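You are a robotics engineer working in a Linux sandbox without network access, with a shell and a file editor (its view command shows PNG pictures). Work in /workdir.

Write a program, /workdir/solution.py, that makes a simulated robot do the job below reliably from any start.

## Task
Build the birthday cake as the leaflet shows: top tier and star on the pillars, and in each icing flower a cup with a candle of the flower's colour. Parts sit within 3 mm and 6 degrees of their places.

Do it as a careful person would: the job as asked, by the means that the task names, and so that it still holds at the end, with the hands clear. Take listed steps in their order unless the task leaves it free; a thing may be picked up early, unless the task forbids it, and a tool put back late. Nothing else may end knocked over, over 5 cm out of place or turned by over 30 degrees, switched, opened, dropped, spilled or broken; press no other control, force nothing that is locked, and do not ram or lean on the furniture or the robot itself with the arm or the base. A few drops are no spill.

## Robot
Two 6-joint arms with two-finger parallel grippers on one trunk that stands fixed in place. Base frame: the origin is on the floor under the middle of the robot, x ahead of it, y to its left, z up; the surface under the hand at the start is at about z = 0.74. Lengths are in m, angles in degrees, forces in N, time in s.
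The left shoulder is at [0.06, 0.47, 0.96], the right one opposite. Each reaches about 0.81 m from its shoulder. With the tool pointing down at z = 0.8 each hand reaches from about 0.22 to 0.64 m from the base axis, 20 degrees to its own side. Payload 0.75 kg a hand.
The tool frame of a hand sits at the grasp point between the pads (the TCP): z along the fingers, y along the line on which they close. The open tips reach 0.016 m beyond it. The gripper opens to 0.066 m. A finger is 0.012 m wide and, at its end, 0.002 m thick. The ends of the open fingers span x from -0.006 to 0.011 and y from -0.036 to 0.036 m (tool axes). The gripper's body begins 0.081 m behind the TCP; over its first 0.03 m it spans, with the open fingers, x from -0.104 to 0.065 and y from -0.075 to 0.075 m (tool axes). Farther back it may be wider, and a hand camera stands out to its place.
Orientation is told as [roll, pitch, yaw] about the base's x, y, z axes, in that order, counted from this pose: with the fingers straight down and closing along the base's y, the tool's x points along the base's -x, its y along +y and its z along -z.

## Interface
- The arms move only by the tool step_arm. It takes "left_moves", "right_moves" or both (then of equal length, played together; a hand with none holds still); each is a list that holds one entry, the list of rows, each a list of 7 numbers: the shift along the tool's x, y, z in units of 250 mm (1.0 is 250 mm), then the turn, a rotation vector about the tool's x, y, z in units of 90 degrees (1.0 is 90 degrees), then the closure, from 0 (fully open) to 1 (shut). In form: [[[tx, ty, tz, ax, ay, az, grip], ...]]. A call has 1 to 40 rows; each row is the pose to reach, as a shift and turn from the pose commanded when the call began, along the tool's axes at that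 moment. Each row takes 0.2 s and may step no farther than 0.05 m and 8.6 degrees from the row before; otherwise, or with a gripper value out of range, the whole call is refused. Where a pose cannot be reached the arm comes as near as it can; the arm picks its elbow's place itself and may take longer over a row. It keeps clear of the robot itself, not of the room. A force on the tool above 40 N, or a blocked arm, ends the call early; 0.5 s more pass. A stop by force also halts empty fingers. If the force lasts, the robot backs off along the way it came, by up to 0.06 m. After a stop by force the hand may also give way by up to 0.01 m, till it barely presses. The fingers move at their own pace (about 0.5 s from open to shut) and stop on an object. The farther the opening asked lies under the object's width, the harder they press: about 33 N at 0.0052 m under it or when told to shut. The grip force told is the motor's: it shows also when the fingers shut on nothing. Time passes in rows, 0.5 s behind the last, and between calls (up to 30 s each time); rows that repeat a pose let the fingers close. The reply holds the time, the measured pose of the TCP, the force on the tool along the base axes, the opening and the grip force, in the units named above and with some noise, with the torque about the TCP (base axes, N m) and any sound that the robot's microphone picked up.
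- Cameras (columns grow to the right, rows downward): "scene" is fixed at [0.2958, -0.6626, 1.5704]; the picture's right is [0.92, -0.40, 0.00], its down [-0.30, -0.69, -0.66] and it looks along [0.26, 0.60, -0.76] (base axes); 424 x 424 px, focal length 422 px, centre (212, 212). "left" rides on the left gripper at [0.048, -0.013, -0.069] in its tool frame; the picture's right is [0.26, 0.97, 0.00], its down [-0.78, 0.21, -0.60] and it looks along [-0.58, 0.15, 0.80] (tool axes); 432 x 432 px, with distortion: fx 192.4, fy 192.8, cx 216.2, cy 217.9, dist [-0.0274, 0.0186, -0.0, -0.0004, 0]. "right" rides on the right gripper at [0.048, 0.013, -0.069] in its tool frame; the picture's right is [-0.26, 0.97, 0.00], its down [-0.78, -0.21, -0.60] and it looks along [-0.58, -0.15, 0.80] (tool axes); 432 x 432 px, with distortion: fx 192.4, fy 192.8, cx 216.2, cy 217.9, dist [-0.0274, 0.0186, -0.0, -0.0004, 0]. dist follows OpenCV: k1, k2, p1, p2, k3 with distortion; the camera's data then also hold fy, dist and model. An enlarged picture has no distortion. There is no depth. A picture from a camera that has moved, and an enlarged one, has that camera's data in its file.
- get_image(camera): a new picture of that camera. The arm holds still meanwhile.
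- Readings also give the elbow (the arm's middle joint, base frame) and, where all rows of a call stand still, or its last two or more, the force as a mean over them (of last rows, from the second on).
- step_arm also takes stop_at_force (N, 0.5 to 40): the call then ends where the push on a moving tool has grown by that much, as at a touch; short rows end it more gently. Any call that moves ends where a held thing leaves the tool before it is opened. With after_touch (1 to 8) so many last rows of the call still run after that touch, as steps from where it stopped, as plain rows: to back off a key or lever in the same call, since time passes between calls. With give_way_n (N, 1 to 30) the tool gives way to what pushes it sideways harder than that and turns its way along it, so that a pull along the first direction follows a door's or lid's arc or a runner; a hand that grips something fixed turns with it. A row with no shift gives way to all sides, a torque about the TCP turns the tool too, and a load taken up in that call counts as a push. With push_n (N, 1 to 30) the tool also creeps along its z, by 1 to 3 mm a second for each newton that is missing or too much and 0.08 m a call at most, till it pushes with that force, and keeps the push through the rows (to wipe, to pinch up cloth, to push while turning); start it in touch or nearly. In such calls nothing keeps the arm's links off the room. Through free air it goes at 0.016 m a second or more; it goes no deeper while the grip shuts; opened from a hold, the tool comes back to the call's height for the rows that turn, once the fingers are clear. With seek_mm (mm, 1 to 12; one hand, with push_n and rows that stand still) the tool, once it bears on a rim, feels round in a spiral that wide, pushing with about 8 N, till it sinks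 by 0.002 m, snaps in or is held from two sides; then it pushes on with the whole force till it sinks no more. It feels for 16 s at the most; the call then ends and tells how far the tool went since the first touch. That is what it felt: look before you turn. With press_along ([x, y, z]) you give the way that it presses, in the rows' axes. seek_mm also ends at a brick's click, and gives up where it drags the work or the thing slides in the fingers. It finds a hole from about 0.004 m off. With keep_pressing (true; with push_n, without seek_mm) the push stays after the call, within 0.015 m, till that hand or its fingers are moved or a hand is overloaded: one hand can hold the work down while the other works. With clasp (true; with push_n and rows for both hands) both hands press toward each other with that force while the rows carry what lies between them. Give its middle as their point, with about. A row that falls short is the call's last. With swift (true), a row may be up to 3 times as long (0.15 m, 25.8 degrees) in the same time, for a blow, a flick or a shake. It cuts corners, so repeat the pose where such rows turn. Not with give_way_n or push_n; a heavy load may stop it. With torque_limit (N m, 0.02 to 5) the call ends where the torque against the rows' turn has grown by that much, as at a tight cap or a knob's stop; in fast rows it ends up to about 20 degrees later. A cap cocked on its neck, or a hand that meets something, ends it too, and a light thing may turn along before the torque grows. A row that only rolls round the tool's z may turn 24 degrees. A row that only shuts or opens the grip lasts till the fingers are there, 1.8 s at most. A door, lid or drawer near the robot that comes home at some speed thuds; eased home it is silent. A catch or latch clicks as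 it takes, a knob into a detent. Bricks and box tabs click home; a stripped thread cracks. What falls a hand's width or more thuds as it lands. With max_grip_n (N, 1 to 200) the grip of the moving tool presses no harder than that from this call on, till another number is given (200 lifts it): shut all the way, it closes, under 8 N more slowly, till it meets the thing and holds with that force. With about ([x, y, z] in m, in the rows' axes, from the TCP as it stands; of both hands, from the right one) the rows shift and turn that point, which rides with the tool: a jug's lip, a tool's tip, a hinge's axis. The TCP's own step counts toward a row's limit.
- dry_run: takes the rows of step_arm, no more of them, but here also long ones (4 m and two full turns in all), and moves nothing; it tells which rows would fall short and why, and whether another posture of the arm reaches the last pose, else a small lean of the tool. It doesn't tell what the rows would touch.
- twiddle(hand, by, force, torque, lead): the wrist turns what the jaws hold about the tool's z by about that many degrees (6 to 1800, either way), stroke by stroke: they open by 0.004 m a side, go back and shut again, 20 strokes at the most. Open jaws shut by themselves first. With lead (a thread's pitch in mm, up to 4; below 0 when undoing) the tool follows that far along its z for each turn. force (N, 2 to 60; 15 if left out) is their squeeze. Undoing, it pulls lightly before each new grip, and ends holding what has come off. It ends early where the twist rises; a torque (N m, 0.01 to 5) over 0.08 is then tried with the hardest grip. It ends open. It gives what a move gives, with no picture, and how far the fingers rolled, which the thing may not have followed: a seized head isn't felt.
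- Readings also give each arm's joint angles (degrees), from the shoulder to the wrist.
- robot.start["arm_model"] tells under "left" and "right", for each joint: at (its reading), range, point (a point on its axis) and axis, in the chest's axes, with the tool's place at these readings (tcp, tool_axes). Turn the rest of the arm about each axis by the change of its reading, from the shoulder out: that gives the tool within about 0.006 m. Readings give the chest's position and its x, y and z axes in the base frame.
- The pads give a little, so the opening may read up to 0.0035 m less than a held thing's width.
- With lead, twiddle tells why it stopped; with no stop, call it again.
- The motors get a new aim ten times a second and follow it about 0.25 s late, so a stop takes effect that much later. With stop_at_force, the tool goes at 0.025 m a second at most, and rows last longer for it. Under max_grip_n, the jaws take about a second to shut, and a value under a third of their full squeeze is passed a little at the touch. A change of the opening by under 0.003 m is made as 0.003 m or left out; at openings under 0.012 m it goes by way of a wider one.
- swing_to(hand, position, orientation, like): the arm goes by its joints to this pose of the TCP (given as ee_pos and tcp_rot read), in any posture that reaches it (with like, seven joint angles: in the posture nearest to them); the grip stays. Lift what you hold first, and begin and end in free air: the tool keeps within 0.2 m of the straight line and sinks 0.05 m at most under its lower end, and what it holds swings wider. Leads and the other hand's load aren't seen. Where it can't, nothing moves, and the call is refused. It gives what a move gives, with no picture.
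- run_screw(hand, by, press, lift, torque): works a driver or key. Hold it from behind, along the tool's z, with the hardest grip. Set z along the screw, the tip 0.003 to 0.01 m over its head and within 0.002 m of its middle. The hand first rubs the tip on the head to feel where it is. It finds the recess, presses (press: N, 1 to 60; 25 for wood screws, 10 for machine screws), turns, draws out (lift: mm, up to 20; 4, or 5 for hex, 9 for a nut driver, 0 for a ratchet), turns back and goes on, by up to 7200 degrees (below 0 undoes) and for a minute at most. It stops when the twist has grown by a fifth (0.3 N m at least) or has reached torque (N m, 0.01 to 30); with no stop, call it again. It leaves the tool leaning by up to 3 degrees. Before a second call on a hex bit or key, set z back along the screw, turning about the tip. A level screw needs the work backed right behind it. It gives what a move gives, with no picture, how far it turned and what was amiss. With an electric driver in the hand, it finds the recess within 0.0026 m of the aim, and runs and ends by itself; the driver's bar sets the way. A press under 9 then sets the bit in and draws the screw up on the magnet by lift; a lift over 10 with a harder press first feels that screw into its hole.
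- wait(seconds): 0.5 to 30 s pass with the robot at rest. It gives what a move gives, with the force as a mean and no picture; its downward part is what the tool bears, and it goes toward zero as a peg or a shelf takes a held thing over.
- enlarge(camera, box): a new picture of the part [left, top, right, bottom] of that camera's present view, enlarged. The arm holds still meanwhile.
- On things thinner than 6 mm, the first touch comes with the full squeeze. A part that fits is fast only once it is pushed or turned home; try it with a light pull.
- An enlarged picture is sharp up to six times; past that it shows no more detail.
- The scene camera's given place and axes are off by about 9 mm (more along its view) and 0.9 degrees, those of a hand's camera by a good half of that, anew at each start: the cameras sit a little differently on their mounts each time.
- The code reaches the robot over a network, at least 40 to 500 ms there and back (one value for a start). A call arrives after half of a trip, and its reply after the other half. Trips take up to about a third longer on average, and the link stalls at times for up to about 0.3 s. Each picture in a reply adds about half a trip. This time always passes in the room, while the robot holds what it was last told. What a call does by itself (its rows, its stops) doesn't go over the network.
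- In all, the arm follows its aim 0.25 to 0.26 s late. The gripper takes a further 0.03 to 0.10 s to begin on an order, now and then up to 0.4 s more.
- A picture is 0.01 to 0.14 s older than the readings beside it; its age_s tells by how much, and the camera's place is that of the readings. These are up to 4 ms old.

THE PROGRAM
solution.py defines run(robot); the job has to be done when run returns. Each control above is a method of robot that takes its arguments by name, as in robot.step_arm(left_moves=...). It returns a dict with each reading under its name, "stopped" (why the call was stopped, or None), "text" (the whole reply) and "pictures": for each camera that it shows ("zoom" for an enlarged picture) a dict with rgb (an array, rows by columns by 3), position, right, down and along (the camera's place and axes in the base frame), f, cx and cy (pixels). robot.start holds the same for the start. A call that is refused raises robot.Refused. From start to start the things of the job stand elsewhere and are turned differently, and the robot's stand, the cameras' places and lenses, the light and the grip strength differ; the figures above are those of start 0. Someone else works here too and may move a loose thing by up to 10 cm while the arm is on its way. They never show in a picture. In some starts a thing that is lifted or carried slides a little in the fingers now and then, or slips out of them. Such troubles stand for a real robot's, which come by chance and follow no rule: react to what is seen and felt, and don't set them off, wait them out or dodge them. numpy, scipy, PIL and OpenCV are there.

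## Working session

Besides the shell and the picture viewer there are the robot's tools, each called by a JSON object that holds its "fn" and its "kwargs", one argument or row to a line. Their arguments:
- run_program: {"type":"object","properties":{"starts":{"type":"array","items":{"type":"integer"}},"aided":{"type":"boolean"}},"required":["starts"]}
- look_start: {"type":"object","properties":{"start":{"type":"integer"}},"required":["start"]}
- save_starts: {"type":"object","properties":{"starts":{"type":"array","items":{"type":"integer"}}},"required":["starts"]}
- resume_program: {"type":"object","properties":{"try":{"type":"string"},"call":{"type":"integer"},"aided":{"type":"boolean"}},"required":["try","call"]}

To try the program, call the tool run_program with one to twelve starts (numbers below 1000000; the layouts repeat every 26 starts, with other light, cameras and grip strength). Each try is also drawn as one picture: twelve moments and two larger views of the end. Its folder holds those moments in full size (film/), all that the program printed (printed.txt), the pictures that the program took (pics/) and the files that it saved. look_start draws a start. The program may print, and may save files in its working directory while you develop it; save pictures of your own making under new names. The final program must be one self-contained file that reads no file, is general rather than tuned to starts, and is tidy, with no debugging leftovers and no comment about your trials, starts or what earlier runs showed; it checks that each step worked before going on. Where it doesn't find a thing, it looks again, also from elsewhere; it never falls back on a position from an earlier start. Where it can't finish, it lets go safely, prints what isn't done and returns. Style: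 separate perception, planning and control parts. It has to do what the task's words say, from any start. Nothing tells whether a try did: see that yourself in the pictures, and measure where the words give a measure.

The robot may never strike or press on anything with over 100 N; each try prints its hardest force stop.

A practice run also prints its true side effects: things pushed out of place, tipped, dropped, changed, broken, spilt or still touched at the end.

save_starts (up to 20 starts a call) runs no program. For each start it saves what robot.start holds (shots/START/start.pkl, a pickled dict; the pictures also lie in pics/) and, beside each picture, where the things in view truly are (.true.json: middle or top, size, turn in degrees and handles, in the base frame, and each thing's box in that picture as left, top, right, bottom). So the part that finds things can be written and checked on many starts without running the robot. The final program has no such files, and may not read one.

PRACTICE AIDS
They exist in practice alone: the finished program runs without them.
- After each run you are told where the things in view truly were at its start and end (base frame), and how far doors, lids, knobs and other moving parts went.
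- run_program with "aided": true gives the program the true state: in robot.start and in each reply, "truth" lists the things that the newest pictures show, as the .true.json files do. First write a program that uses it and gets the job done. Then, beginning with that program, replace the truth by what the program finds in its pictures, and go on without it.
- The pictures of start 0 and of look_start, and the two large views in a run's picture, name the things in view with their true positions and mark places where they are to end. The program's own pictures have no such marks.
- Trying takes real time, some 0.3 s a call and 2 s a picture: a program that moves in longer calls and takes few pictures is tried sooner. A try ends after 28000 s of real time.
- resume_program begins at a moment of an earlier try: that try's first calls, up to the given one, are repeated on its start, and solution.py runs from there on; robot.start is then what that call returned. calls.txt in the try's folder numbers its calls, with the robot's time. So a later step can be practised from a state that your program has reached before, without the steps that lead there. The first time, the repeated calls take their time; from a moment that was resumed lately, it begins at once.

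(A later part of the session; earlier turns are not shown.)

View /workdir/runs/016_start18/film.png

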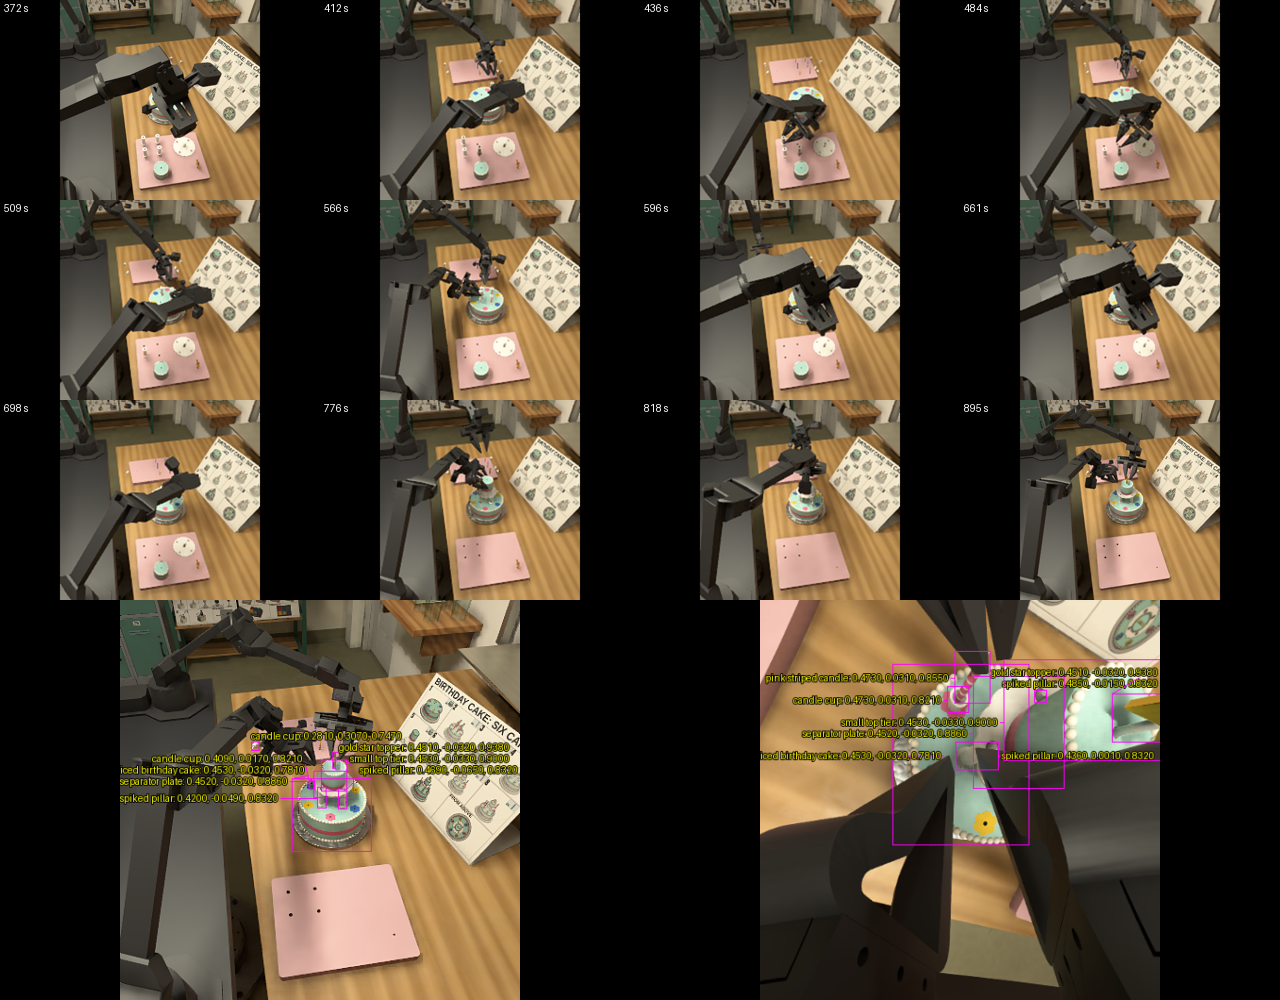

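```bash
cd /workdir; wc -l src/*.py dev/*.py; ls runs | tail -20; cat src/a_geometry.py
```

```text
   200 src/a_geometry.py
   314 src/b_models.py
   210 src/c_fitting.py
   250 src/d_finding.py
   211 src/f_planning.py
   228 src/g_control.py
    77 src/h_job.py
    71 src/i_handling.py
    34 dev/cal1.py
    38 dev/cal2.py
    45 dev/cal3.py
    46 dev/cal4.py
     9 dev/common.py
    14 dev/e1.py
    36 dev/e2.py
    38 dev/e3.py
    29 dev/e4.py
    10 dev/e5.py
    16 dev/e6.py
    15 dev/e7.py
    41 dev/feas.py
    27 dev/fr.py
    24 dev/gripview.py
    78 dev/kin.py
    27 dev/lg.py
    42 dev/lib.py
    25 dev/partview.py
    37 dev/prof.py
    76 dev/shim.py
    11 dev/show.py
    16 dev/t1.py
    14 dev/t10.py
    21 dev/t11.py
    17 dev/t12.py
     8 dev/t13.py
    44 dev/t2.py
    22 dev/t3.py
    14 dev/t4.py
     7 dev/t5.py
     6 dev/t6.py
     7 dev/t7.py
    22 dev/t8.py
    15 dev/t9.py
     7 dev/truth.py
    12 dev/x1.py
    25 dev/x2.py
    16 dev/x3.py
  2552 total
003_start0
004_start2
005_start2
006_start5
007_start2
008_start2
009_start2
010_start17
010_start2
011_start18
012_start1
012_start14
012_start23
012_start4
012_start7
013_start18
014_start18
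015_start18
016_start18
"""Builds the birthday cake of the leaflet with two arms and their hand cameras.

Sections: geometry, models of the things, perception, planning, control, the job.
Lengths are in metres and angles in radians; a pose is a 4 x 4 matrix.
"""
import functools
import itertools

import cv2
import numpy as np
from scipy.optimize import least_squares
from scipy.spatial.transform import Rotation

MM = 1e-3
DEG = np.pi / 180
X, Y, Z = np.eye(3)
HANDS = ("left", "right")


class Trouble(Exception):
    """A step did not work; the caller may try it another way."""


# ======================================================================================
# Geometry
# ======================================================================================

def make_pose(rotation=np.eye(3), position=(0.0, 0.0, 0.0)):
    rotation, position = np.asarray(rotation), np.asarray(position)
    pose = np.zeros(np.broadcast_shapes(rotation.shape[:-2], position.shape[:-1]) + (4, 4))
    pose[..., :3, :3], pose[..., :3, 3], pose[..., 3, 3] = rotation, position, 1.0
    return pose


def shift(offset):
    return make_pose(position=offset)


def turn(axis, angle):
    """The pose turned by an angle (or by each of many) about a unit axis."""
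    angle = np.asarray(angle, float)[..., None, None]
    cross = np.cross(np.eye(3), axis)
    return make_pose(np.eye(3) + np.sin(angle) * cross + (1 - np.cos(angle)) * (cross @ cross))


def twist(six):
    """The pose given by a shift and a rotation vector."""
    return make_pose(Rotation.from_rotvec(six[..., 3:]).as_matrix(), six[..., :3])


def inverse(pose):
    back = np.swapaxes(pose[..., :3, :3], -1, -2)
    return make_pose(back, -(back @ pose[..., :3, 3:])[..., 0])


def apply(pose, points):
    """Points of a pose's frame in the outer frame; many poses give one set each."""
    points = np.asarray(points, float)
    if points.ndim == 1:
        return pose[..., :3, :3] @ points + pose[..., :3, 3]
    return points @ np.swapaxes(pose[..., :3, :3], -1, -2) + pose[..., None, :3, 3]


def difference(pose, base):
    """Shift and rotation vector, in the outer axes, that lead from base to pose."""
    spin = pose[..., :3, :3] @ np.swapaxes(base[..., :3, :3], -1, -2)
    return np.concatenate([pose[..., :3, 3] - base[..., :3, 3],
                           Rotation.from_matrix(spin).as_rotvec()], -1)


def nudged(pose, six, pivot=None):
    """The pose shifted, and turned about a pivot (its origin if none), in the outer axes."""
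    pivot = pose[:3, 3] if pivot is None else pivot
    return shift(pivot) @ twist(np.asarray(six, float)) @ shift(-pivot) @ pose


def planar(x, y, z, yaw):
    return shift(np.stack(np.broadcast_arrays(x, y, z), -1)) @ turn(Z, yaw)


def yaw_of(pose):
    return np.arctan2(pose[..., 1, 0], pose[..., 0, 0])


def bearing(vector):
    return np.arctan2(vector[..., 1], vector[..., 0])


def wrap(angle, period=2 * np.pi):
    return (angle + period / 2) % period - period / 2


def length(vector):
    return np.linalg.norm(vector, axis=-1)


def unit(vector):
    return vector / np.maximum(length(vector), 1e-12)[..., None]


def lean_of(pose):
    """Angle between a pose's z axis and the vertical."""
    return np.arccos(np.clip(pose[..., 2, 2], -1, 1))


def combinations(*ranges):
    """Every combination of the given values, as one flat array for each."""
    return [a.ravel() for a in np.meshgrid(*ranges, indexing="ij")]


TOOL_DOWN = make_pose(np.diag([-1.0, 1.0, -1.0]))


def tool_attitude(heading, tilt, spin=0.0):
    """The tool pointing down, tilted towards a heading, then spun about its own axis."""
    return turn(Z, heading) @ turn(Y, -np.asarray(tilt)) @ TOOL_DOWN @ turn(Z, spin)


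class Kinematics:
    """One arm: its nominal chain, and the errors by which the true arm differs from it."""

    UPPER_ARM = np.array([0.05955, 0.0, 0.3])
    FOREARM, WRIST_TO_TCP = 0.3, 0.1998
    LOW = np.array([-170, -95, 20, -150, 12, -170]) * DEG
    HIGH = np.array([170, 66, 170, 150, 122, 170]) * DEG
    # Expected size of the errors: joint offsets, pose of the arm's base, pose of the camera.
    SPREAD = np.r_[[2 * DEG] * 6, [3 * MM] * 3, [0.4 * DEG] * 3, [3.5 * MM] * 3, [0.5 * DEG] * 3]

    def __init__(self, hand):
        side = 1 if hand == "left" else -1
        self.signs = np.array([-side, 1, 1, -side, 1, -side])
        self.shoulder = np.array([0.06, 0.47 * side, 0.96])
        axes = [[0.2555 * side, -0.7756, -0.5773], [0.9668, 0.2048 * side, 0.1527 * side],
                [0.0, -0.5971, 0.8021]]
        self.mount = make_pose(Rotation.from_matrix(axes).as_matrix(),
                               [0.0478, -0.0127 * side, -0.0694])
        self.errors = np.zeros(18)

    def links(self, q):
        """Nominal elbow point, wrist point and tool pose at joint readings q."""
        q = np.moveaxis(np.asarray(q), -1, 0)
        elbow = shift(self.shoulder) @ turn(Z, q[0]) @ turn(Y, q[1]) @ shift(self.UPPER_ARM)
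        wrist = elbow @ turn(Y, q[2]) @ shift(self.FOREARM * Z)
        tool = wrist @ turn(Z, q[3]) @ turn(Y, q[4]) @ turn(Z, q[5]) @ shift(self.WRIST_TO_TCP * Z)
        return elbow[..., :3, 3], wrist[..., :3, 3], tool

    def nominal(self, q):
        return self.links(q)[2]

    def nominal_joints(self, tool):
        """Joint readings for nominal tool poses; NaN beyond the arm's length."""
        wrist = apply(tool, -self.WRIST_TO_TCP * Z) - self.shoulder
        upper, offset = length(self.UPPER_ARM), np.arctan2(self.UPPER_ARM[0], self.UPPER_ARM[2])
        cosine = (length(wrist) ** 2 - upper ** 2 - self.FOREARM ** 2) / (2 * upper * self.FOREARM)
        bend = np.arccos(np.where(np.abs(cosine) <= 1, cosine, np.nan))
        pitch = (np.arctan2(length(wrist[..., :2]), wrist[..., 2])
                 - np.arctan2(self.FOREARM * np.sin(bend), upper + self.FOREARM * np.cos(bend)))
        rest = turn(Y, -pitch - bend) @ turn(Z, -bearing(wrist)) @ tool
        return np.stack([bearing(wrist), pitch - offset, bend + offset, bearing(rest[..., :3, 2]),
                         lean_of(rest), np.arctan2(rest[..., 2, 1], -rest[..., 2, 0])], -1)

    def base(self):
        return shift(self.shoulder) @ twist(self.errors[6:12]) @ shift(-self.shoulder)

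    def tool(self, q):
        """True tool pose at joint readings q."""
        return self.base() @ self.nominal(q + self.errors[:6])

    def eye(self):
        """True pose of the camera in the tool frame."""
        return self.mount @ twist(self.errors[12:])

    def joints(self, tool):
        """Joint readings that give true tool poses; NaN outside the working ranges."""
        q = self.nominal_joints(inverse(self.base()) @ tool) - self.errors[:6]
        return np.where(self.allows(q)[..., None], q, np.nan)

    def allows(self, q):
        housing_at_forearm = (q[..., 4] > 98 * DEG) & (np.abs(q[..., 5]) > 105 * DEG)
        return ((q >= self.LOW) & (q <= self.HIGH)).all(-1) & ~housing_at_forearm

    def friction(self, q):
        """Lower and upper edge of the band in which each joint rests beside its aim."""
        elbow, wrist, tool = self.links(q)
        outward, forearm = apply(turn(Z, q[..., 0]), X), unit(wrist - elbow)
        weight = ((7.4 * (elbow - self.shoulder) + 12.3 * (wrist - self.shoulder)) * outward).sum(-1)
        per_weight = np.multiply.outer(weight, [0, 1, 0, 0, 0, 0])
        roll = np.multiply.outer(np.cross(forearm, tool[..., :3, 2])[..., 2], [0, 0, 0, -0.4, 0, 0])
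        middle = np.array([0, 0.17, 0.28, 0, 0.03, 0]) + 0.17 * per_weight + roll
        half = np.array([0.13, 0.25, 0.45, 0.17, 0.25, 0.2]) + 0.12 * per_weight
        return np.stack([middle - half, middle + half]) * DEG

    def read(self, angles, tool):
        """Joints from a reading: the told angles, sharpened by the told pose of the tool."""
        q = np.radians(np.array(angles)[[0, 1, 3, 4, 5, 6]]) * self.signs
        around = self.nominal(q + np.vstack([np.zeros(6), np.eye(6) * 1e-5]))
        scale = np.repeat([1 / 0.08e-3, 1 / 0.6e-3], 3)
        system = np.vstack([(difference(around[1:], around[0]) / 1e-5 * scale).T, np.eye(6) / 0.6e-3])
        wanted = np.r_[difference(tool, around[0]) * scale, np.zeros(6)]
        return q + np.linalg.lstsq(system, wanted, rcond=None)[0]
```

```bash
cd /workdir; cat src/b_models.py
```

```text
# ======================================================================================
# Models of the things (dimensions are written in millimetres)
# ======================================================================================

TABLE_Z, BOARD_TOP, CAKE_TOP = 0.74, 0.76, 0.822
FOIL_RADIUS, FOIL_TOP = 0.105, 0.752
FLOWER_COLOURS = ("pink", "blue", "yellow") * 2
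FLOWERS = apply(turn(Z, np.arange(6) * 60 * DEG), 66 * MM * X)
PILLAR_HOLES = np.array([[26, 26, 0], [-26, 26, 0], [-26, -26, 0], [26, -26, 0]]) * MM


class Section:
    """Signed distance to a plane polygon, from a table."""

    def __init__(self, polygon):
        self.cell = max(0.1 * MM, np.ptp(polygon, axis=0).max() / 700)
        self.low, self.high = polygon.min(0) - 15 * MM, polygon.max(0) + 15 * MM
        mask = np.zeros(((self.high - self.low) / self.cell).astype(int)[::-1] + 2, np.uint8)
        cv2.fillPoly(mask, [np.rint((polygon - self.low) / self.cell).astype(np.int32)], 1)
        outside, inside = (cv2.distanceTransform(m, cv2.DIST_L2, 5) for m in (1 - mask, mask))
        self.table = (outside - np.maximum(inside - 1, 0)) * self.cell

    def __call__(self, a, b):
        a_in, b_in = np.clip(a, self.low[0], self.high[0]), np.clip(b, self.low[1], self.high[1])
        cells = [((v - low) / self.cell + 0.5).astype(int) for v, low in zip((a_in, b_in), self.low)]
        return self.table[cells[1], cells[0]] + np.hypot(a - a_in, b - b_in)


def sampled(curve, spacing):
    """Evenly spaced points of a polyline, with its direction at each."""
    run = np.r_[0, np.cumsum(length(np.diff(curve, axis=0)))]
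    count = max(1, int(round(run[-1] / spacing)))
    at = (np.arange(count) + 0.5) * run[-1] / count
    piece = np.searchsorted(run, at) - 1
    along = unit(curve[piece + 1] - curve[piece])
    return curve[piece] + along * (at - run[piece])[:, None], along


def circle(radius, centre=(0.0, 0.0, 0.0)):
    return apply(turn(Z, np.linspace(0, 2 * np.pi, 73)), radius * X) + centre


def rosette(lobes, distance, radius, phase=0.0):
    """Closed outline of a ring of overlapping discs."""
    angle = np.linspace(0, 2 * np.pi, lobes * 12 + 1)
    off = wrap(angle, 2 * np.pi / lobes)
    reach = distance * np.cos(off) + np.sqrt(radius ** 2 - (distance * np.sin(off)) ** 2)
    return apply(turn(Z, angle + phase), X) * reach[:, None]


class Lathe:
    """A solid of revolution about z. Profile rows: radius, height, and 1 where an edge shows."""

    def __init__(self, profile):
        self.profile = np.array(profile, float)[:, :2] * MM
        self.curves = [circle(r, z * Z) for (r, z), row in zip(self.profile, profile) if row[2]]
        self.section = Section(np.vstack([self.profile, self.profile[::-1] * [-1, 1]]))
        self.corners = np.vstack([circle(r, z * Z)[::3] for r, z in self.profile])

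    def distance(self, points):
        return self.section(np.hypot(points[..., 0], points[..., 1]), points[..., 2])

    def outlines(self, eye):
        """The lines along which the curved faces turn away from an eye."""
        lines = []
        for (r0, z0), (r1, z1) in zip(self.profile, self.profile[1:]):
            if z1 - z0 > 1.5 * MM:
                cosine = (r0 + (r1 - r0) * (eye[2] - z0) / (z1 - z0)) / (length(eye[:2]) + 1e-9)
                if abs(cosine) < 0.9:
                    for angle in bearing(eye) + np.arccos(cosine) * np.array([-1, 1]):
                        out = np.array([np.cos(angle), np.sin(angle), 0])
                        lines.append(np.array([r0 * out + z0 * Z, r1 * out + z1 * Z]))
        return lines


class Prism:
    """A polygon in the xy plane of a frame, drawn out along its z from low to high."""

    def __init__(self, polygon, low, high, frame=np.eye(4)):
        polygon, self.low, self.high = np.array(polygon, float) * MM, low * MM, high * MM
        self.section, self.inward = Section(polygon), inverse(frame)
        ring = np.c_[np.vstack([polygon, polygon[:1]]), np.zeros(len(polygon) + 1)]
        faces = [apply(frame, ring + z * Z) for z in (self.low, self.high)]
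        self.curves = faces + ([np.array(p) for p in zip(*faces)][1:] if len(polygon) < 12 else [])
        self.corners = np.vstack(faces)

    def distance(self, points):
        p = apply(self.inward, points)
        across = self.section(p[..., 0], p[..., 1])
        along = np.maximum(self.low - p[..., 2], p[..., 2] - self.high)
        return (np.hypot(np.maximum(across, 0), np.maximum(along, 0))
                + np.minimum(np.maximum(across, along), 0))

    def outlines(self, eye):
        return []


class Shape:
    """Solids that make up a thing, and the curves that show on it as edges in a picture."""

    def __init__(self, solids, spacing, marks=(), marks_only=False):
        self.solids, self.spacing, self.marks_only = solids, spacing * MM, marks_only
        curves = list(marks) + [c for s in solids for c in s.curves if not marks_only]
        self.fixed_edges = [sampled(c, self.spacing) for c in curves]
        self.corners = np.vstack([s.corners for s in solids])
        self.centre = (self.corners.min(0) + self.corners.max(0)) / 2
        self.radius = length(self.corners - self.centre).max()

    def distance(self, points):
        return np.min([s.distance(points) for s in self.solids], axis=0)

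    def edges(self, eye):
        """Points on the edges and their directions, for an eye given in the shape's frame."""
        lines = [] if self.marks_only else [l for s in self.solids for l in s.outlines(eye)]
        edges = self.fixed_edges + [sampled(l, self.spacing / 1.5) for l in lines]
        return np.vstack([e[0] for e in edges]), np.vstack([e[1] for e in edges])


UPRIGHT = turn(X, np.pi / 2)    # a prism's polygon in the xz plane

# A part's origin is the point of its axis that comes to lie on the surface that bears it.
CAKE = Shape(
    [Lathe([(0, -82, 0), (105, -82, 0), (105, -70, 0), (92, -70, 0), (92, -35, 0), (87, -33, 0),
            (87, 4, 0), (81, 4, 0), (79, 0, 0), (0, 0, 0)])], 2.0,
    [rosette(6, 7.4 * MM, 5.5 * MM) + f for f in FLOWERS] + [circle(2.3 * MM, f) for f in FLOWERS]
    + [circle(4.2 * MM, h) for h in PILLAR_HOLES], marks_only=True)
PILLAR = Shape([Lathe([
    (0, -36, 0), (1.5, -36, 0), (3.8, -30, 0), (3.8, 0, 0), (10, 0, 1), (10, 3, 1), (7, 6, 1), (7, 44, 0),
    (9, 47, 0), (9, 50, 1), (3.5, 50, 1), (3.5, 54, 0), (2, 57, 1), (0, 57, 0)])], 1.5)
CUP = Shape([Lathe([
    (0, -15.6, 0), (0.7, -15.4, 1), (2, -12, 0), (2, 0, 0), (6, 0, 1), (7, 1, 0), (7, 12, 0), (8, 14.5, 0),
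    (8, 15, 1), (5.8, 15, 1), (3.3, 12.5, 1), (3.3, 3, 0), (0, 3, 0)])], 1.0)
CANDLE = Shape([Lathe([
    (0, 0, 0), (3, 0, 1), (3, 56, 0), (1, 60, 1), (0.4, 60, 0), (0.4, 65, 0), (0, 65, 0)])], 1.2)
PLATE = Shape(
    [Prism(rosette(16, 34.5, 14.5)[:-1, :2], 0, 3.5),
     Lathe([(0, 3.5, 0), (6, 3.5, 1), (6, 24.5, 0), (3.5, 28.5, 1), (0, 28.5, 0)])], 2.0,
    [circle(4.5 * MM, h + 3.5 * MM * Z) for h in PILLAR_HOLES])
TIER = Shape([Lathe([
    (0, 0, 0), (29, 0, 1), (29.3, 1, 0), (29.3, 12, 1), (29, 12, 0), (29, 48, 1), (2.3, 48, 1), (2.3, 30, 0),
    (0, 30, 0)])], 2.0)
STAR = Shape(
    [Prism([(r * np.sin(k * np.pi / 5), 27 + r * np.cos(k * np.pi / 5))
            for k, r in enumerate([19.7, 8.6] * 5)], -2.5, 2.5, UPRIGHT),
     Lathe([(0, -15, 0), (1, -15, 0), (2, -11, 0), (2, 19, 0), (0, 19, 0)])], 1.2)
BOARD = Shape([Prism([(-110, -140), (110, -140), (110, 140), (-110, 140)], -20, 0)], 5.0)
LEAFLET = Shape([Prism([(-96.5, 0), (96.5, 0), (0, 265)], -210, 210, UPRIGHT)], 8.0)


class Finger:
    """A tapered finger in the tool frame, with its pad in the plane y = 0 and its back at +y."""

    HEIGHTS = np.array([-71, -45, -30, -20, 0, 16]) * MM
    X_LOW = np.array([-23, -27, -20, -15.5, -6.5, 0]) * MM
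    X_HIGH = np.array([23, 29, 21, 18.5, 12.5, 8.5]) * MM
    THICKNESS = np.array([32, 28, 22, 17.5, 8, 2]) * MM
    curves = ()

    def __init__(self):
        heights = np.r_[16:-9:-3, -13:-72:-5] * MM
        self.corners = np.array([
            [x, y, z] for z, low, high, thickness in zip(heights, *self.limits(heights))
            for x in np.linspace(low, high, 4 if z > -0.02 else 7) for y in (0, thickness)])

    def limits(self, z):
        return [np.interp(z, self.HEIGHTS, v) for v in (self.X_LOW, self.X_HIGH, self.THICKNESS)]

    def distance(self, points):
        x, y, z = np.moveaxis(points, -1, 0)
        low, high, thickness = self.limits(z)
        return np.max([low - x, x - high, -y, y - thickness,
                       z - self.HEIGHTS[-1], self.HEIGHTS[0] - z], axis=0)


class Box:
    curves = ()

    def __init__(self, *spans):
        self.low, self.high = np.array(spans, float).T * MM
        rulers = [np.linspace(a, b, min(12, int((b - a) / 0.016) + 2)) for a, b in zip(self.low, self.high)]
        points = np.stack(combinations(*rulers), -1)
        self.corners = points[self.distance(points) > -1e-6]

    def distance(self, points):
        beyond = np.maximum(self.low - points, points - self.high)
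        return length(np.maximum(beyond, 0)) + np.minimum(beyond.max(-1), 0)


FINGER = Shape([Finger()], 1.0)
PALM = Shape([Box((-23, 23), (-76, 76), (-97, -71)), Box((23, 66), (-26, 26), (-93, -66)),
              Box((-40, 13), (-62, 62), (-132, -97)), Box((-105, -50), (-32, 32), (-137, -95)),
              Box((-38, 38), (-38, 38), (-230, -132))], 1.0)
LINK = Shape([Box((-45, 45), (-45, 45), (-30, 330))], 1.0)
STAND = Shape([Box((-300, 170), (-640, 640), (780, 838)), Box((-10, 130), (400, 540), (838, 1000)),
               Box((-10, 130), (-540, -400), (838, 1000))], 1.0)
TABLE = Shape([Box((100, 1500), (-1200, 1200), (440, 740))], 1.0)
MIRROR = np.diag([1.0, -1.0, 1.0, 1.0])


class Thing:
    """Something in the room: a shape at a pose."""

    def __init__(self, name, shape, pose):
        self.name, self.shape, self.pose = name, shape, pose

    @property
    def centre(self):
        return apply(self.pose, self.shape.centre)


def clearance(things, points, limit=0.03):
    """Distance from each point to the nearest of the things, up to a limit; negative inside."""
    flat = points.reshape(-1, 3)
    nearest = np.full(len(flat), limit)
    low, high = flat.min(0, initial=np.inf) - limit, flat.max(0, initial=-np.inf) + limit
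    for thing in things:
        centre, radius = thing.centre, thing.shape.radius
        if (centre + radius < low).any() or (centre - radius > high).any():
            continue
        near = np.flatnonzero(np.abs(flat[:, 2] - centre[2]) < radius + limit)
        near = near[np.abs(flat[near, 1] - centre[1]) < radius + limit]
        near = near[np.abs(flat[near, 0] - centre[0]) < radius + limit]
        if len(near):
            local = apply(np.linalg.inv(thing.pose), flat[near])
            nearest[near] = np.minimum(nearest[near], thing.shape.distance(local))
    return nearest.reshape(points.shape[:-1])


def resting(height, lean=0):
    """A part's pose over the point of a surface on which it rests."""
    return shift(height * MM * Z) @ turn(Y, lean * DEG)


class Kind:
    """A sort of part: its shape and look, how it is held, and how it rests."""

    def __init__(self, shape, count, width, holds, depth, look, in_hole=None, stances=(),
                 symmetry=0, squeeze=200):
        self.shape, self.count, self.width, self.squeeze = shape, count, width * MM, squeeze
        above = shape.corners[shape.corners[:, 2] > (holds[0][0] - 10) * MM]
        self.widest = max(self.width, 2 * above[:, 1].max())    # of what the open fingers pass
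        self.holds = np.array(holds) * MM    # rows: height on the part, reach along the fingers
        self.depth = depth * MM              # how far it is in when it sits
        self.look = look                     # its colour, and points that show it
        self.in_hole, self.stances = in_hole, stances    # in a board's hole; on a flat surface
        self.symmetry = symmetry             # equal turns about its axis; 0 for a round part
        self.rise = self.depth + 0.02    # how far over a station the hand comes and goes


def on_axis(*heights):
    return np.outer(heights, Z) * MM


KINDS = {
    "pillar": Kind(PILLAR, 4, 14, [(22, 9), (30, 9)], 36, ("white speck", on_axis(3, 25, 47, 50)),
                   resting(19), [resting(10, 91)]),
    "cup": Kind(CUP, 6, 16, [(8, 12), (9, 13.5)], 15, ("white speck", on_axis(3, 8, 13)),
                resting(0), [resting(7, 86), resting(15, 180)]),
    "plate": Kind(PLATE, 1, 12, [(16, 9)], 7, ("white", circle(24 * MM, 4 * MM * Z)[:-1:9]),
                  None, [resting(0)], symmetry=4),
    "tier": Kind(TIER, 1, 58, [(30, 4)], 25, ("mint", circle(18 * MM, 48 * MM * Z)[:-1:9]),
                 None, [resting(0)], squeeze=4),
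    "star": Kind(STAR, 1, 5, [(27, 8)], 15, ("gold speck", on_axis(22, 27, 33)),
                 resting(-2), [shift(2.5 * MM * Z) @ UPRIGHT], symmetry=2),
    "candle": Kind(CANDLE, 2, 6, [(38, 9), (46, 9)], 12, ("{} speck", on_axis(22, 29, 36, 44, 53)),
                   resting(-17), [resting(3, 90)]),
}


class Part(Thing):
    def __init__(self, name, pose, colour=None):
        super().__init__(name, KINDS[name].shape, pose)
        self.kind, self.colour = KINDS[name], colour


class Place:
    """Where a part belongs, in the cake's frame."""

    def __init__(self, name, position, colour=None):
        self.name, self.kind, self.colour = name, KINDS[name], colour
        self.local, self.part = shift(position), None

    def __str__(self):
        return f"{self.colour} {self.name}" if self.colour else self.name


class World:
    """What is known of the table: the cake with its places, the fixtures and the loose parts."""

    def __init__(self):
        self.cake = Thing("cake", CAKE, None)
        self.table = Thing("table", TABLE, np.eye(4))
        self.fixtures = [Thing("stand", STAND, np.eye(4))]
        self.loose = []
        candles = [Place("candle", f + 3 * MM * Z, c) for f, c in zip(FLOWERS, FLOWER_COLOURS)]
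        self.steps = [    # the leaflet's steps, in its order
            [Place("pillar", hole) for hole in PILLAR_HOLES], [Place("cup", f) for f in FLOWERS],
            [Place("plate", 50 * MM * Z)], [Place("tier", 53.5 * MM * Z)], [Place("star", 101.5 * MM * Z)],
            *([p for p in candles if p.colour == colour] for colour in FLOWER_COLOURS[:3])]
        self.places = [place for step in self.steps for place in step]

    def move_cake(self, pose):
        for part in self.seated():
            part.pose = pose @ inverse(self.cake.pose) @ part.pose
        self.cake.pose = pose

    def seated(self):
        return [place.part for place in self.places if place.part]

    def things(self):
        cake = [] if self.cake.pose is None else [self.cake]
        return self.fixtures + cake + self.seated() + self.loose
```

```bash
cd /workdir; cat src/c_fitting.py
```

```text
# ======================================================================================
# Perception: pictures, and fitting models to their edges
# ======================================================================================

class View:
    """A picture, freed of distortion, with the true pose of its camera."""

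    def __init__(self, picture, pose, station=None, occluders=()):
        self.pose, self.station, self.occluders = pose, station, list(occluders)
        self.lens = np.array([[picture["f"], 0, picture["cx"] - 0.5],
                              [0, picture.get("fy", picture["f"]), picture["cy"] - 0.5], [0, 0, 1]])
        self.focal, self.rgb = picture["f"], np.ascontiguousarray(picture["rgb"])
        if picture.get("dist") is not None:
            self.rgb = cv2.undistort(self.rgb, self.lens, np.asarray(picture["dist"], float))
        self.size = np.array(self.rgb.shape[1::-1])
        self.smooth = cv2.GaussianBlur(self.rgb.astype(np.float32), (0, 0), 0.9)

    @property
    def eye(self):
        return self.pose[:3, 3]

    def project(self, points):
        local = (points - self.eye) @ self.pose[:3, :3]
        return local[..., :2] / np.maximum(local[..., 2:], 1e-3) * np.diag(self.lens)[:2] + self.lens[:2, 2]

    def slopes(self, points):
        """Change of the pixel of each point with its position (2 x 3 for each)."""
        local = (points - self.eye) @ self.pose[:3, :3]
        right, down, along = self.pose[:3, :3].T
        depth = np.maximum(local[:, 2:], 1e-3)
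        rows = [right - along * local[:, :1] / depth, down - along * local[:, 1:2] / depth]
        return np.stack(rows, 1) * self.focal / depth[:, None]

    def scale(self, point):
        """Pixels to the metre at a point."""
        return self.focal / max((point - self.eye) @ self.pose[:3, 2], 1e-2)

    def contains(self, pixels, margin=2):
        return ((pixels >= margin) & (pixels <= self.size - 1 - margin)).all(-1)

    def lookup(self, image, pixels):
        """Values of an image at pixels (rows x columns x 2); zero outside."""
        pixels = np.clip(pixels, -9, 9999).astype(np.float32)
        return cv2.remap(image, pixels[..., 0], pixels[..., 1], cv2.INTER_LINEAR)

    def covered_by(self, things):
        """Mask of the pixels within the outlines of things."""
        mask = np.zeros(self.rgb.shape[:2], np.uint8)
        for thing in things:
            points = apply(thing.pose, thing.shape.corners)
            points = points[(points - self.eye) @ self.pose[:3, 2] > 5 * MM]
            if len(points) > 2:
                cv2.fillConvexPoly(mask, cv2.convexHull(self.project(points).astype(np.int32)), 1)
        return cv2.dilate(mask, np.ones((7, 7), np.uint8)) > 0

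    def edge_field(self):
        """Thin edges of the picture, each as its strength times (cos, sin) of twice its normal."""
        light = self.smooth.mean(2, keepdims=True) + 12
        gx, gy = (contrast(cv2.Sobel(self.smooth, cv2.CV_32F, dx, 1 - dx, scale=1 / 8), light)
                  for dx in (1, 0))
        doubled = np.dstack([(gx * gx - gy * gy).sum(2), 2 * (gx * gy).sum(2)])
        steepness, normal = np.sqrt(length(doubled)), bearing(doubled) / 2
        step = np.dstack([np.cos(normal), np.sin(normal)])
        grid = np.dstack(np.meshgrid(*map(np.arange, self.size)))
        ahead, behind = (self.lookup(steepness, grid + s * step) for s in (1, -1))
        crest = (steepness >= ahead) & (steepness > behind)
        return (unit(doubled) * (crest * edge_strength(steepness))[..., None]).astype(np.float32)


def contrast(change, light):
    """A change of colour relative to the light there; hue counts more than brightness."""
    grey = change.mean(-1, keepdims=True)
    return (2.5 * change - 1.9 * grey) / light


def edge_strength(steepness):
    return steepness ** 2 / (steepness ** 2 + 0.03 ** 2)


RAY_STEPS = np.geomspace(0.7 * MM, 0.16, 44)


def visible_edges(thing, view, scenery):
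    """Edge points of a thing that a view should show, with their pixels and normals there."""
    points, along = thing.shape.edges(apply(inverse(thing.pose), view.eye))
    points, along = apply(thing.pose, points), along @ thing.pose[:3, :3].T
    pixels = view.project(points)
    keep = view.contains(pixels) & (points[:, 2] > TABLE_Z - 2 * MM)
    points, along, pixels = points[keep], along[keep], pixels[keep]
    steps = np.minimum(RAY_STEPS, 0.8 * length(view.eye - points)[:, None])
    rays = points[:, None] + unit(view.eye - points)[:, None] * steps[..., None]
    keep = clearance([thing], rays, 0.0).min(1) > -0.15 * MM
    others = [t for t in [*scenery, *view.occluders] if t is not thing]
    keep[keep] = clearance(others, rays[keep], 0.0).min(1) > -0.6 * MM
    points, along, pixels = points[keep], along[keep], pixels[keep]
    slopes = view.slopes(points)
    direction = (slopes @ along[..., None])[..., 0]
    weights = np.clip(length(direction) * length(view.eye - points) / view.focal, 0, 1)
    normals = unit(direction)[:, ::-1] * [1, -1]
    return points, pixels, normals, slopes, weights


def edges_across(view, pixels, normals, reach):
    """Offsets and strengths of the picture's edges along the normal through each pixel."""
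    offsets = np.arange(-reach - 2, reach + 3)
    line = pixels[:, None] + normals[:, None] * offsets[:, None]
    side = 1.2 * (normals[:, ::-1] * [1, -1])[:, None]
    colours = sum(view.lookup(view.smooth, line + s * side) for s in (-1, 0, 1)) / 3
    light = cv2.blur(colours.mean(2), (5, 1), borderType=cv2.BORDER_REPLICATE)[:, 1:-1] + 12
    change = length(contrast(colours[:, 2:] - colours[:, :-2], 2.0))
    before, here, after = change[:, :-2], change[:, 1:-1], change[:, 2:]
    crest = (here >= before) & (here > after) & view.contains(line[:, 2:-2], 4)
    fine = (after - before) / np.maximum(2 * (2 * here - before - after), 1e-6)
    return offsets[2:-2] + fine * crest, crest * edge_strength(here / light[:, 1:-1])


class Guess:
    """A thing whose pose is to be fitted, and how far it may plausibly lie from that pose."""

    def __init__(self, thing, position, angle, axes=np.eye(3), pivot=None):
        self.thing, self.expected = thing, thing.pose.copy()
        self.pivot = thing.shape.centre if pivot is None else apply(inverse(thing.pose), pivot)
        spread = np.r_[np.broadcast_to(position, 3) * MM, np.broadcast_to(angle, 3) * DEG]
        frame = np.kron(np.eye(2), axes)
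        self.stiffness = frame @ np.diag(spread ** -2.0) @ frame.T
        self.score, self.seen, self.information = 0.0, 0, np.zeros((6, 6))

    def departure(self):
        at = shift(self.pivot)
        return difference(self.thing.pose @ at, self.expected @ at)


def refine(guesses, views, scenery, tolerance=1.5 * MM, drift=0.05 * DEG):
    """Moves the guessed things until their edges lie on the edges of the pictures.

    The camera of each station may turn by about the drift. A guess then holds the share of
    its visible edge points that were met (score), their number (seen) and what they tell.
    """
    stations = list({view.station: None for view in views})
    first, size = 6 * len(guesses), 6 * len(guesses) + 3 * len(stations)
    given, turned = [view.pose for view in views], np.zeros((len(stations), 3))
    for width in tolerance * np.array([1.0, 0.6, 0.35, 0.15, 0.0]):
        blocks = []
        for (g, guess), view in itertools.product(enumerate(guesses), views):
            points, pixels, normals, slopes, weights = visible_edges(guess.thing, view, scenery)
            if len(points) < 5:
                continue
            scale = view.scale(points.mean(0))
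            finest = max(0.7, 0.15 * MM * scale)
            spread = max(width * scale, finest)
            offsets, strengths = edges_across(view, pixels, normals, int(2.5 * spread) + 2)
            push = (normals[:, None] @ slopes)[:, 0]
            rows = np.zeros((len(points), size))
            pivot = apply(guess.thing.pose, guess.pivot)
            rows[:, 6 * g:6 * g + 6] = np.c_[push, np.cross(points - pivot, push)]
            s = first + 3 * stations.index(view.station)
            rows[:, s:s + 3] = -np.cross(points - view.eye, push)
            blocks.append((g, rows, offsets, strengths, weights, spread, finest))
        prior = np.eye(size) / drift ** 2
        for g, guess in enumerate(guesses):
            prior[6 * g:6 * g + 6, 6 * g:6 * g + 6] = guess.stiffness
        away = np.concatenate([guess.departure() for guess in guesses] + [turned.ravel()])
        step = np.zeros(size)
        for _ in range(5):
            system, wanted, tally = np.zeros((size, size)), np.zeros(size), np.zeros((len(guesses), 2))
            for g, rows, offsets, strengths, weights, spread, finest in blocks:
                misses = offsets - (rows @ step)[:, None]
                pulls = strengths * np.exp(-0.5 * (misses / spread) ** 2)
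                total = pulls.sum(1) + 1e-9
                trust = weights * total / (total + 0.15) / (2 * finest) ** 2
                system += rows.T @ (rows * trust[:, None])
                wanted += rows.T @ (trust * (pulls * offsets).sum(1) / total)
                met = (strengths * (np.abs(misses) < 1.6 * finest)).max(1)
                tally[g] += weights @ np.minimum(met / 0.35, 1), weights.sum()
            step = np.linalg.solve(system + prior, wanted - prior @ away)
        turned += step[first:].reshape(-1, 3)
        for g, guess in enumerate(guesses):
            own = slice(6 * g, 6 * g + 6)
            guess.thing.pose = nudged(guess.thing.pose, step[own], apply(guess.thing.pose, guess.pivot))
            guess.score, guess.seen = tally[g, 0] / (tally[g, 1] + 5), tally[g, 1]
            guess.information = system[own, own]
        for view, pose in zip(views, given):
            view.pose = nudged(pose, np.r_[0, 0, 0, turned[stations.index(view.station)]])
    for view, pose in zip(views, given):
        view.pose = pose


def best_matches(shape, poses, offsets, views, scenery, blur, count=3):
    """The poses, each shifted by one of the offsets, whose edges best overlay the pictures."""
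    fields = []
    for view in views:
        width = max(1.0, blur * view.scale(apply(poses[0], shape.centre)))
        fields.append(cv2.GaussianBlur(view.edge_field(), (0, 0), width) * width * 2.5)
    found = []
    for pose in poses:
        votes, total = np.zeros(len(offsets)), 5.0
        for view, field in zip(views, fields):
            _, pixels, normals, slopes, weights = visible_edges(Thing("", shape, pose), view, scenery)
            some = slice(None, None, 1 + len(pixels) // 130)
            if len(pixels):
                moved = pixels[some, None] + np.swapaxes(slopes[some] @ offsets.T, 1, 2)
                angle = 2 * bearing(normals[some])
                facing = np.c_[np.cos(angle), np.sin(angle)]
                overlay = np.minimum((view.lookup(field, moved) * facing[:, None]).sum(2), 0.8)
                votes += weights[some] @ overlay * some.step
                total += weights.sum()
        found.append((votes.max() / total, shift(offsets[votes.argmax()]) @ pose))
    return [pose for _, pose in sorted(found, key=lambda f: -f[0])[:count]]
```

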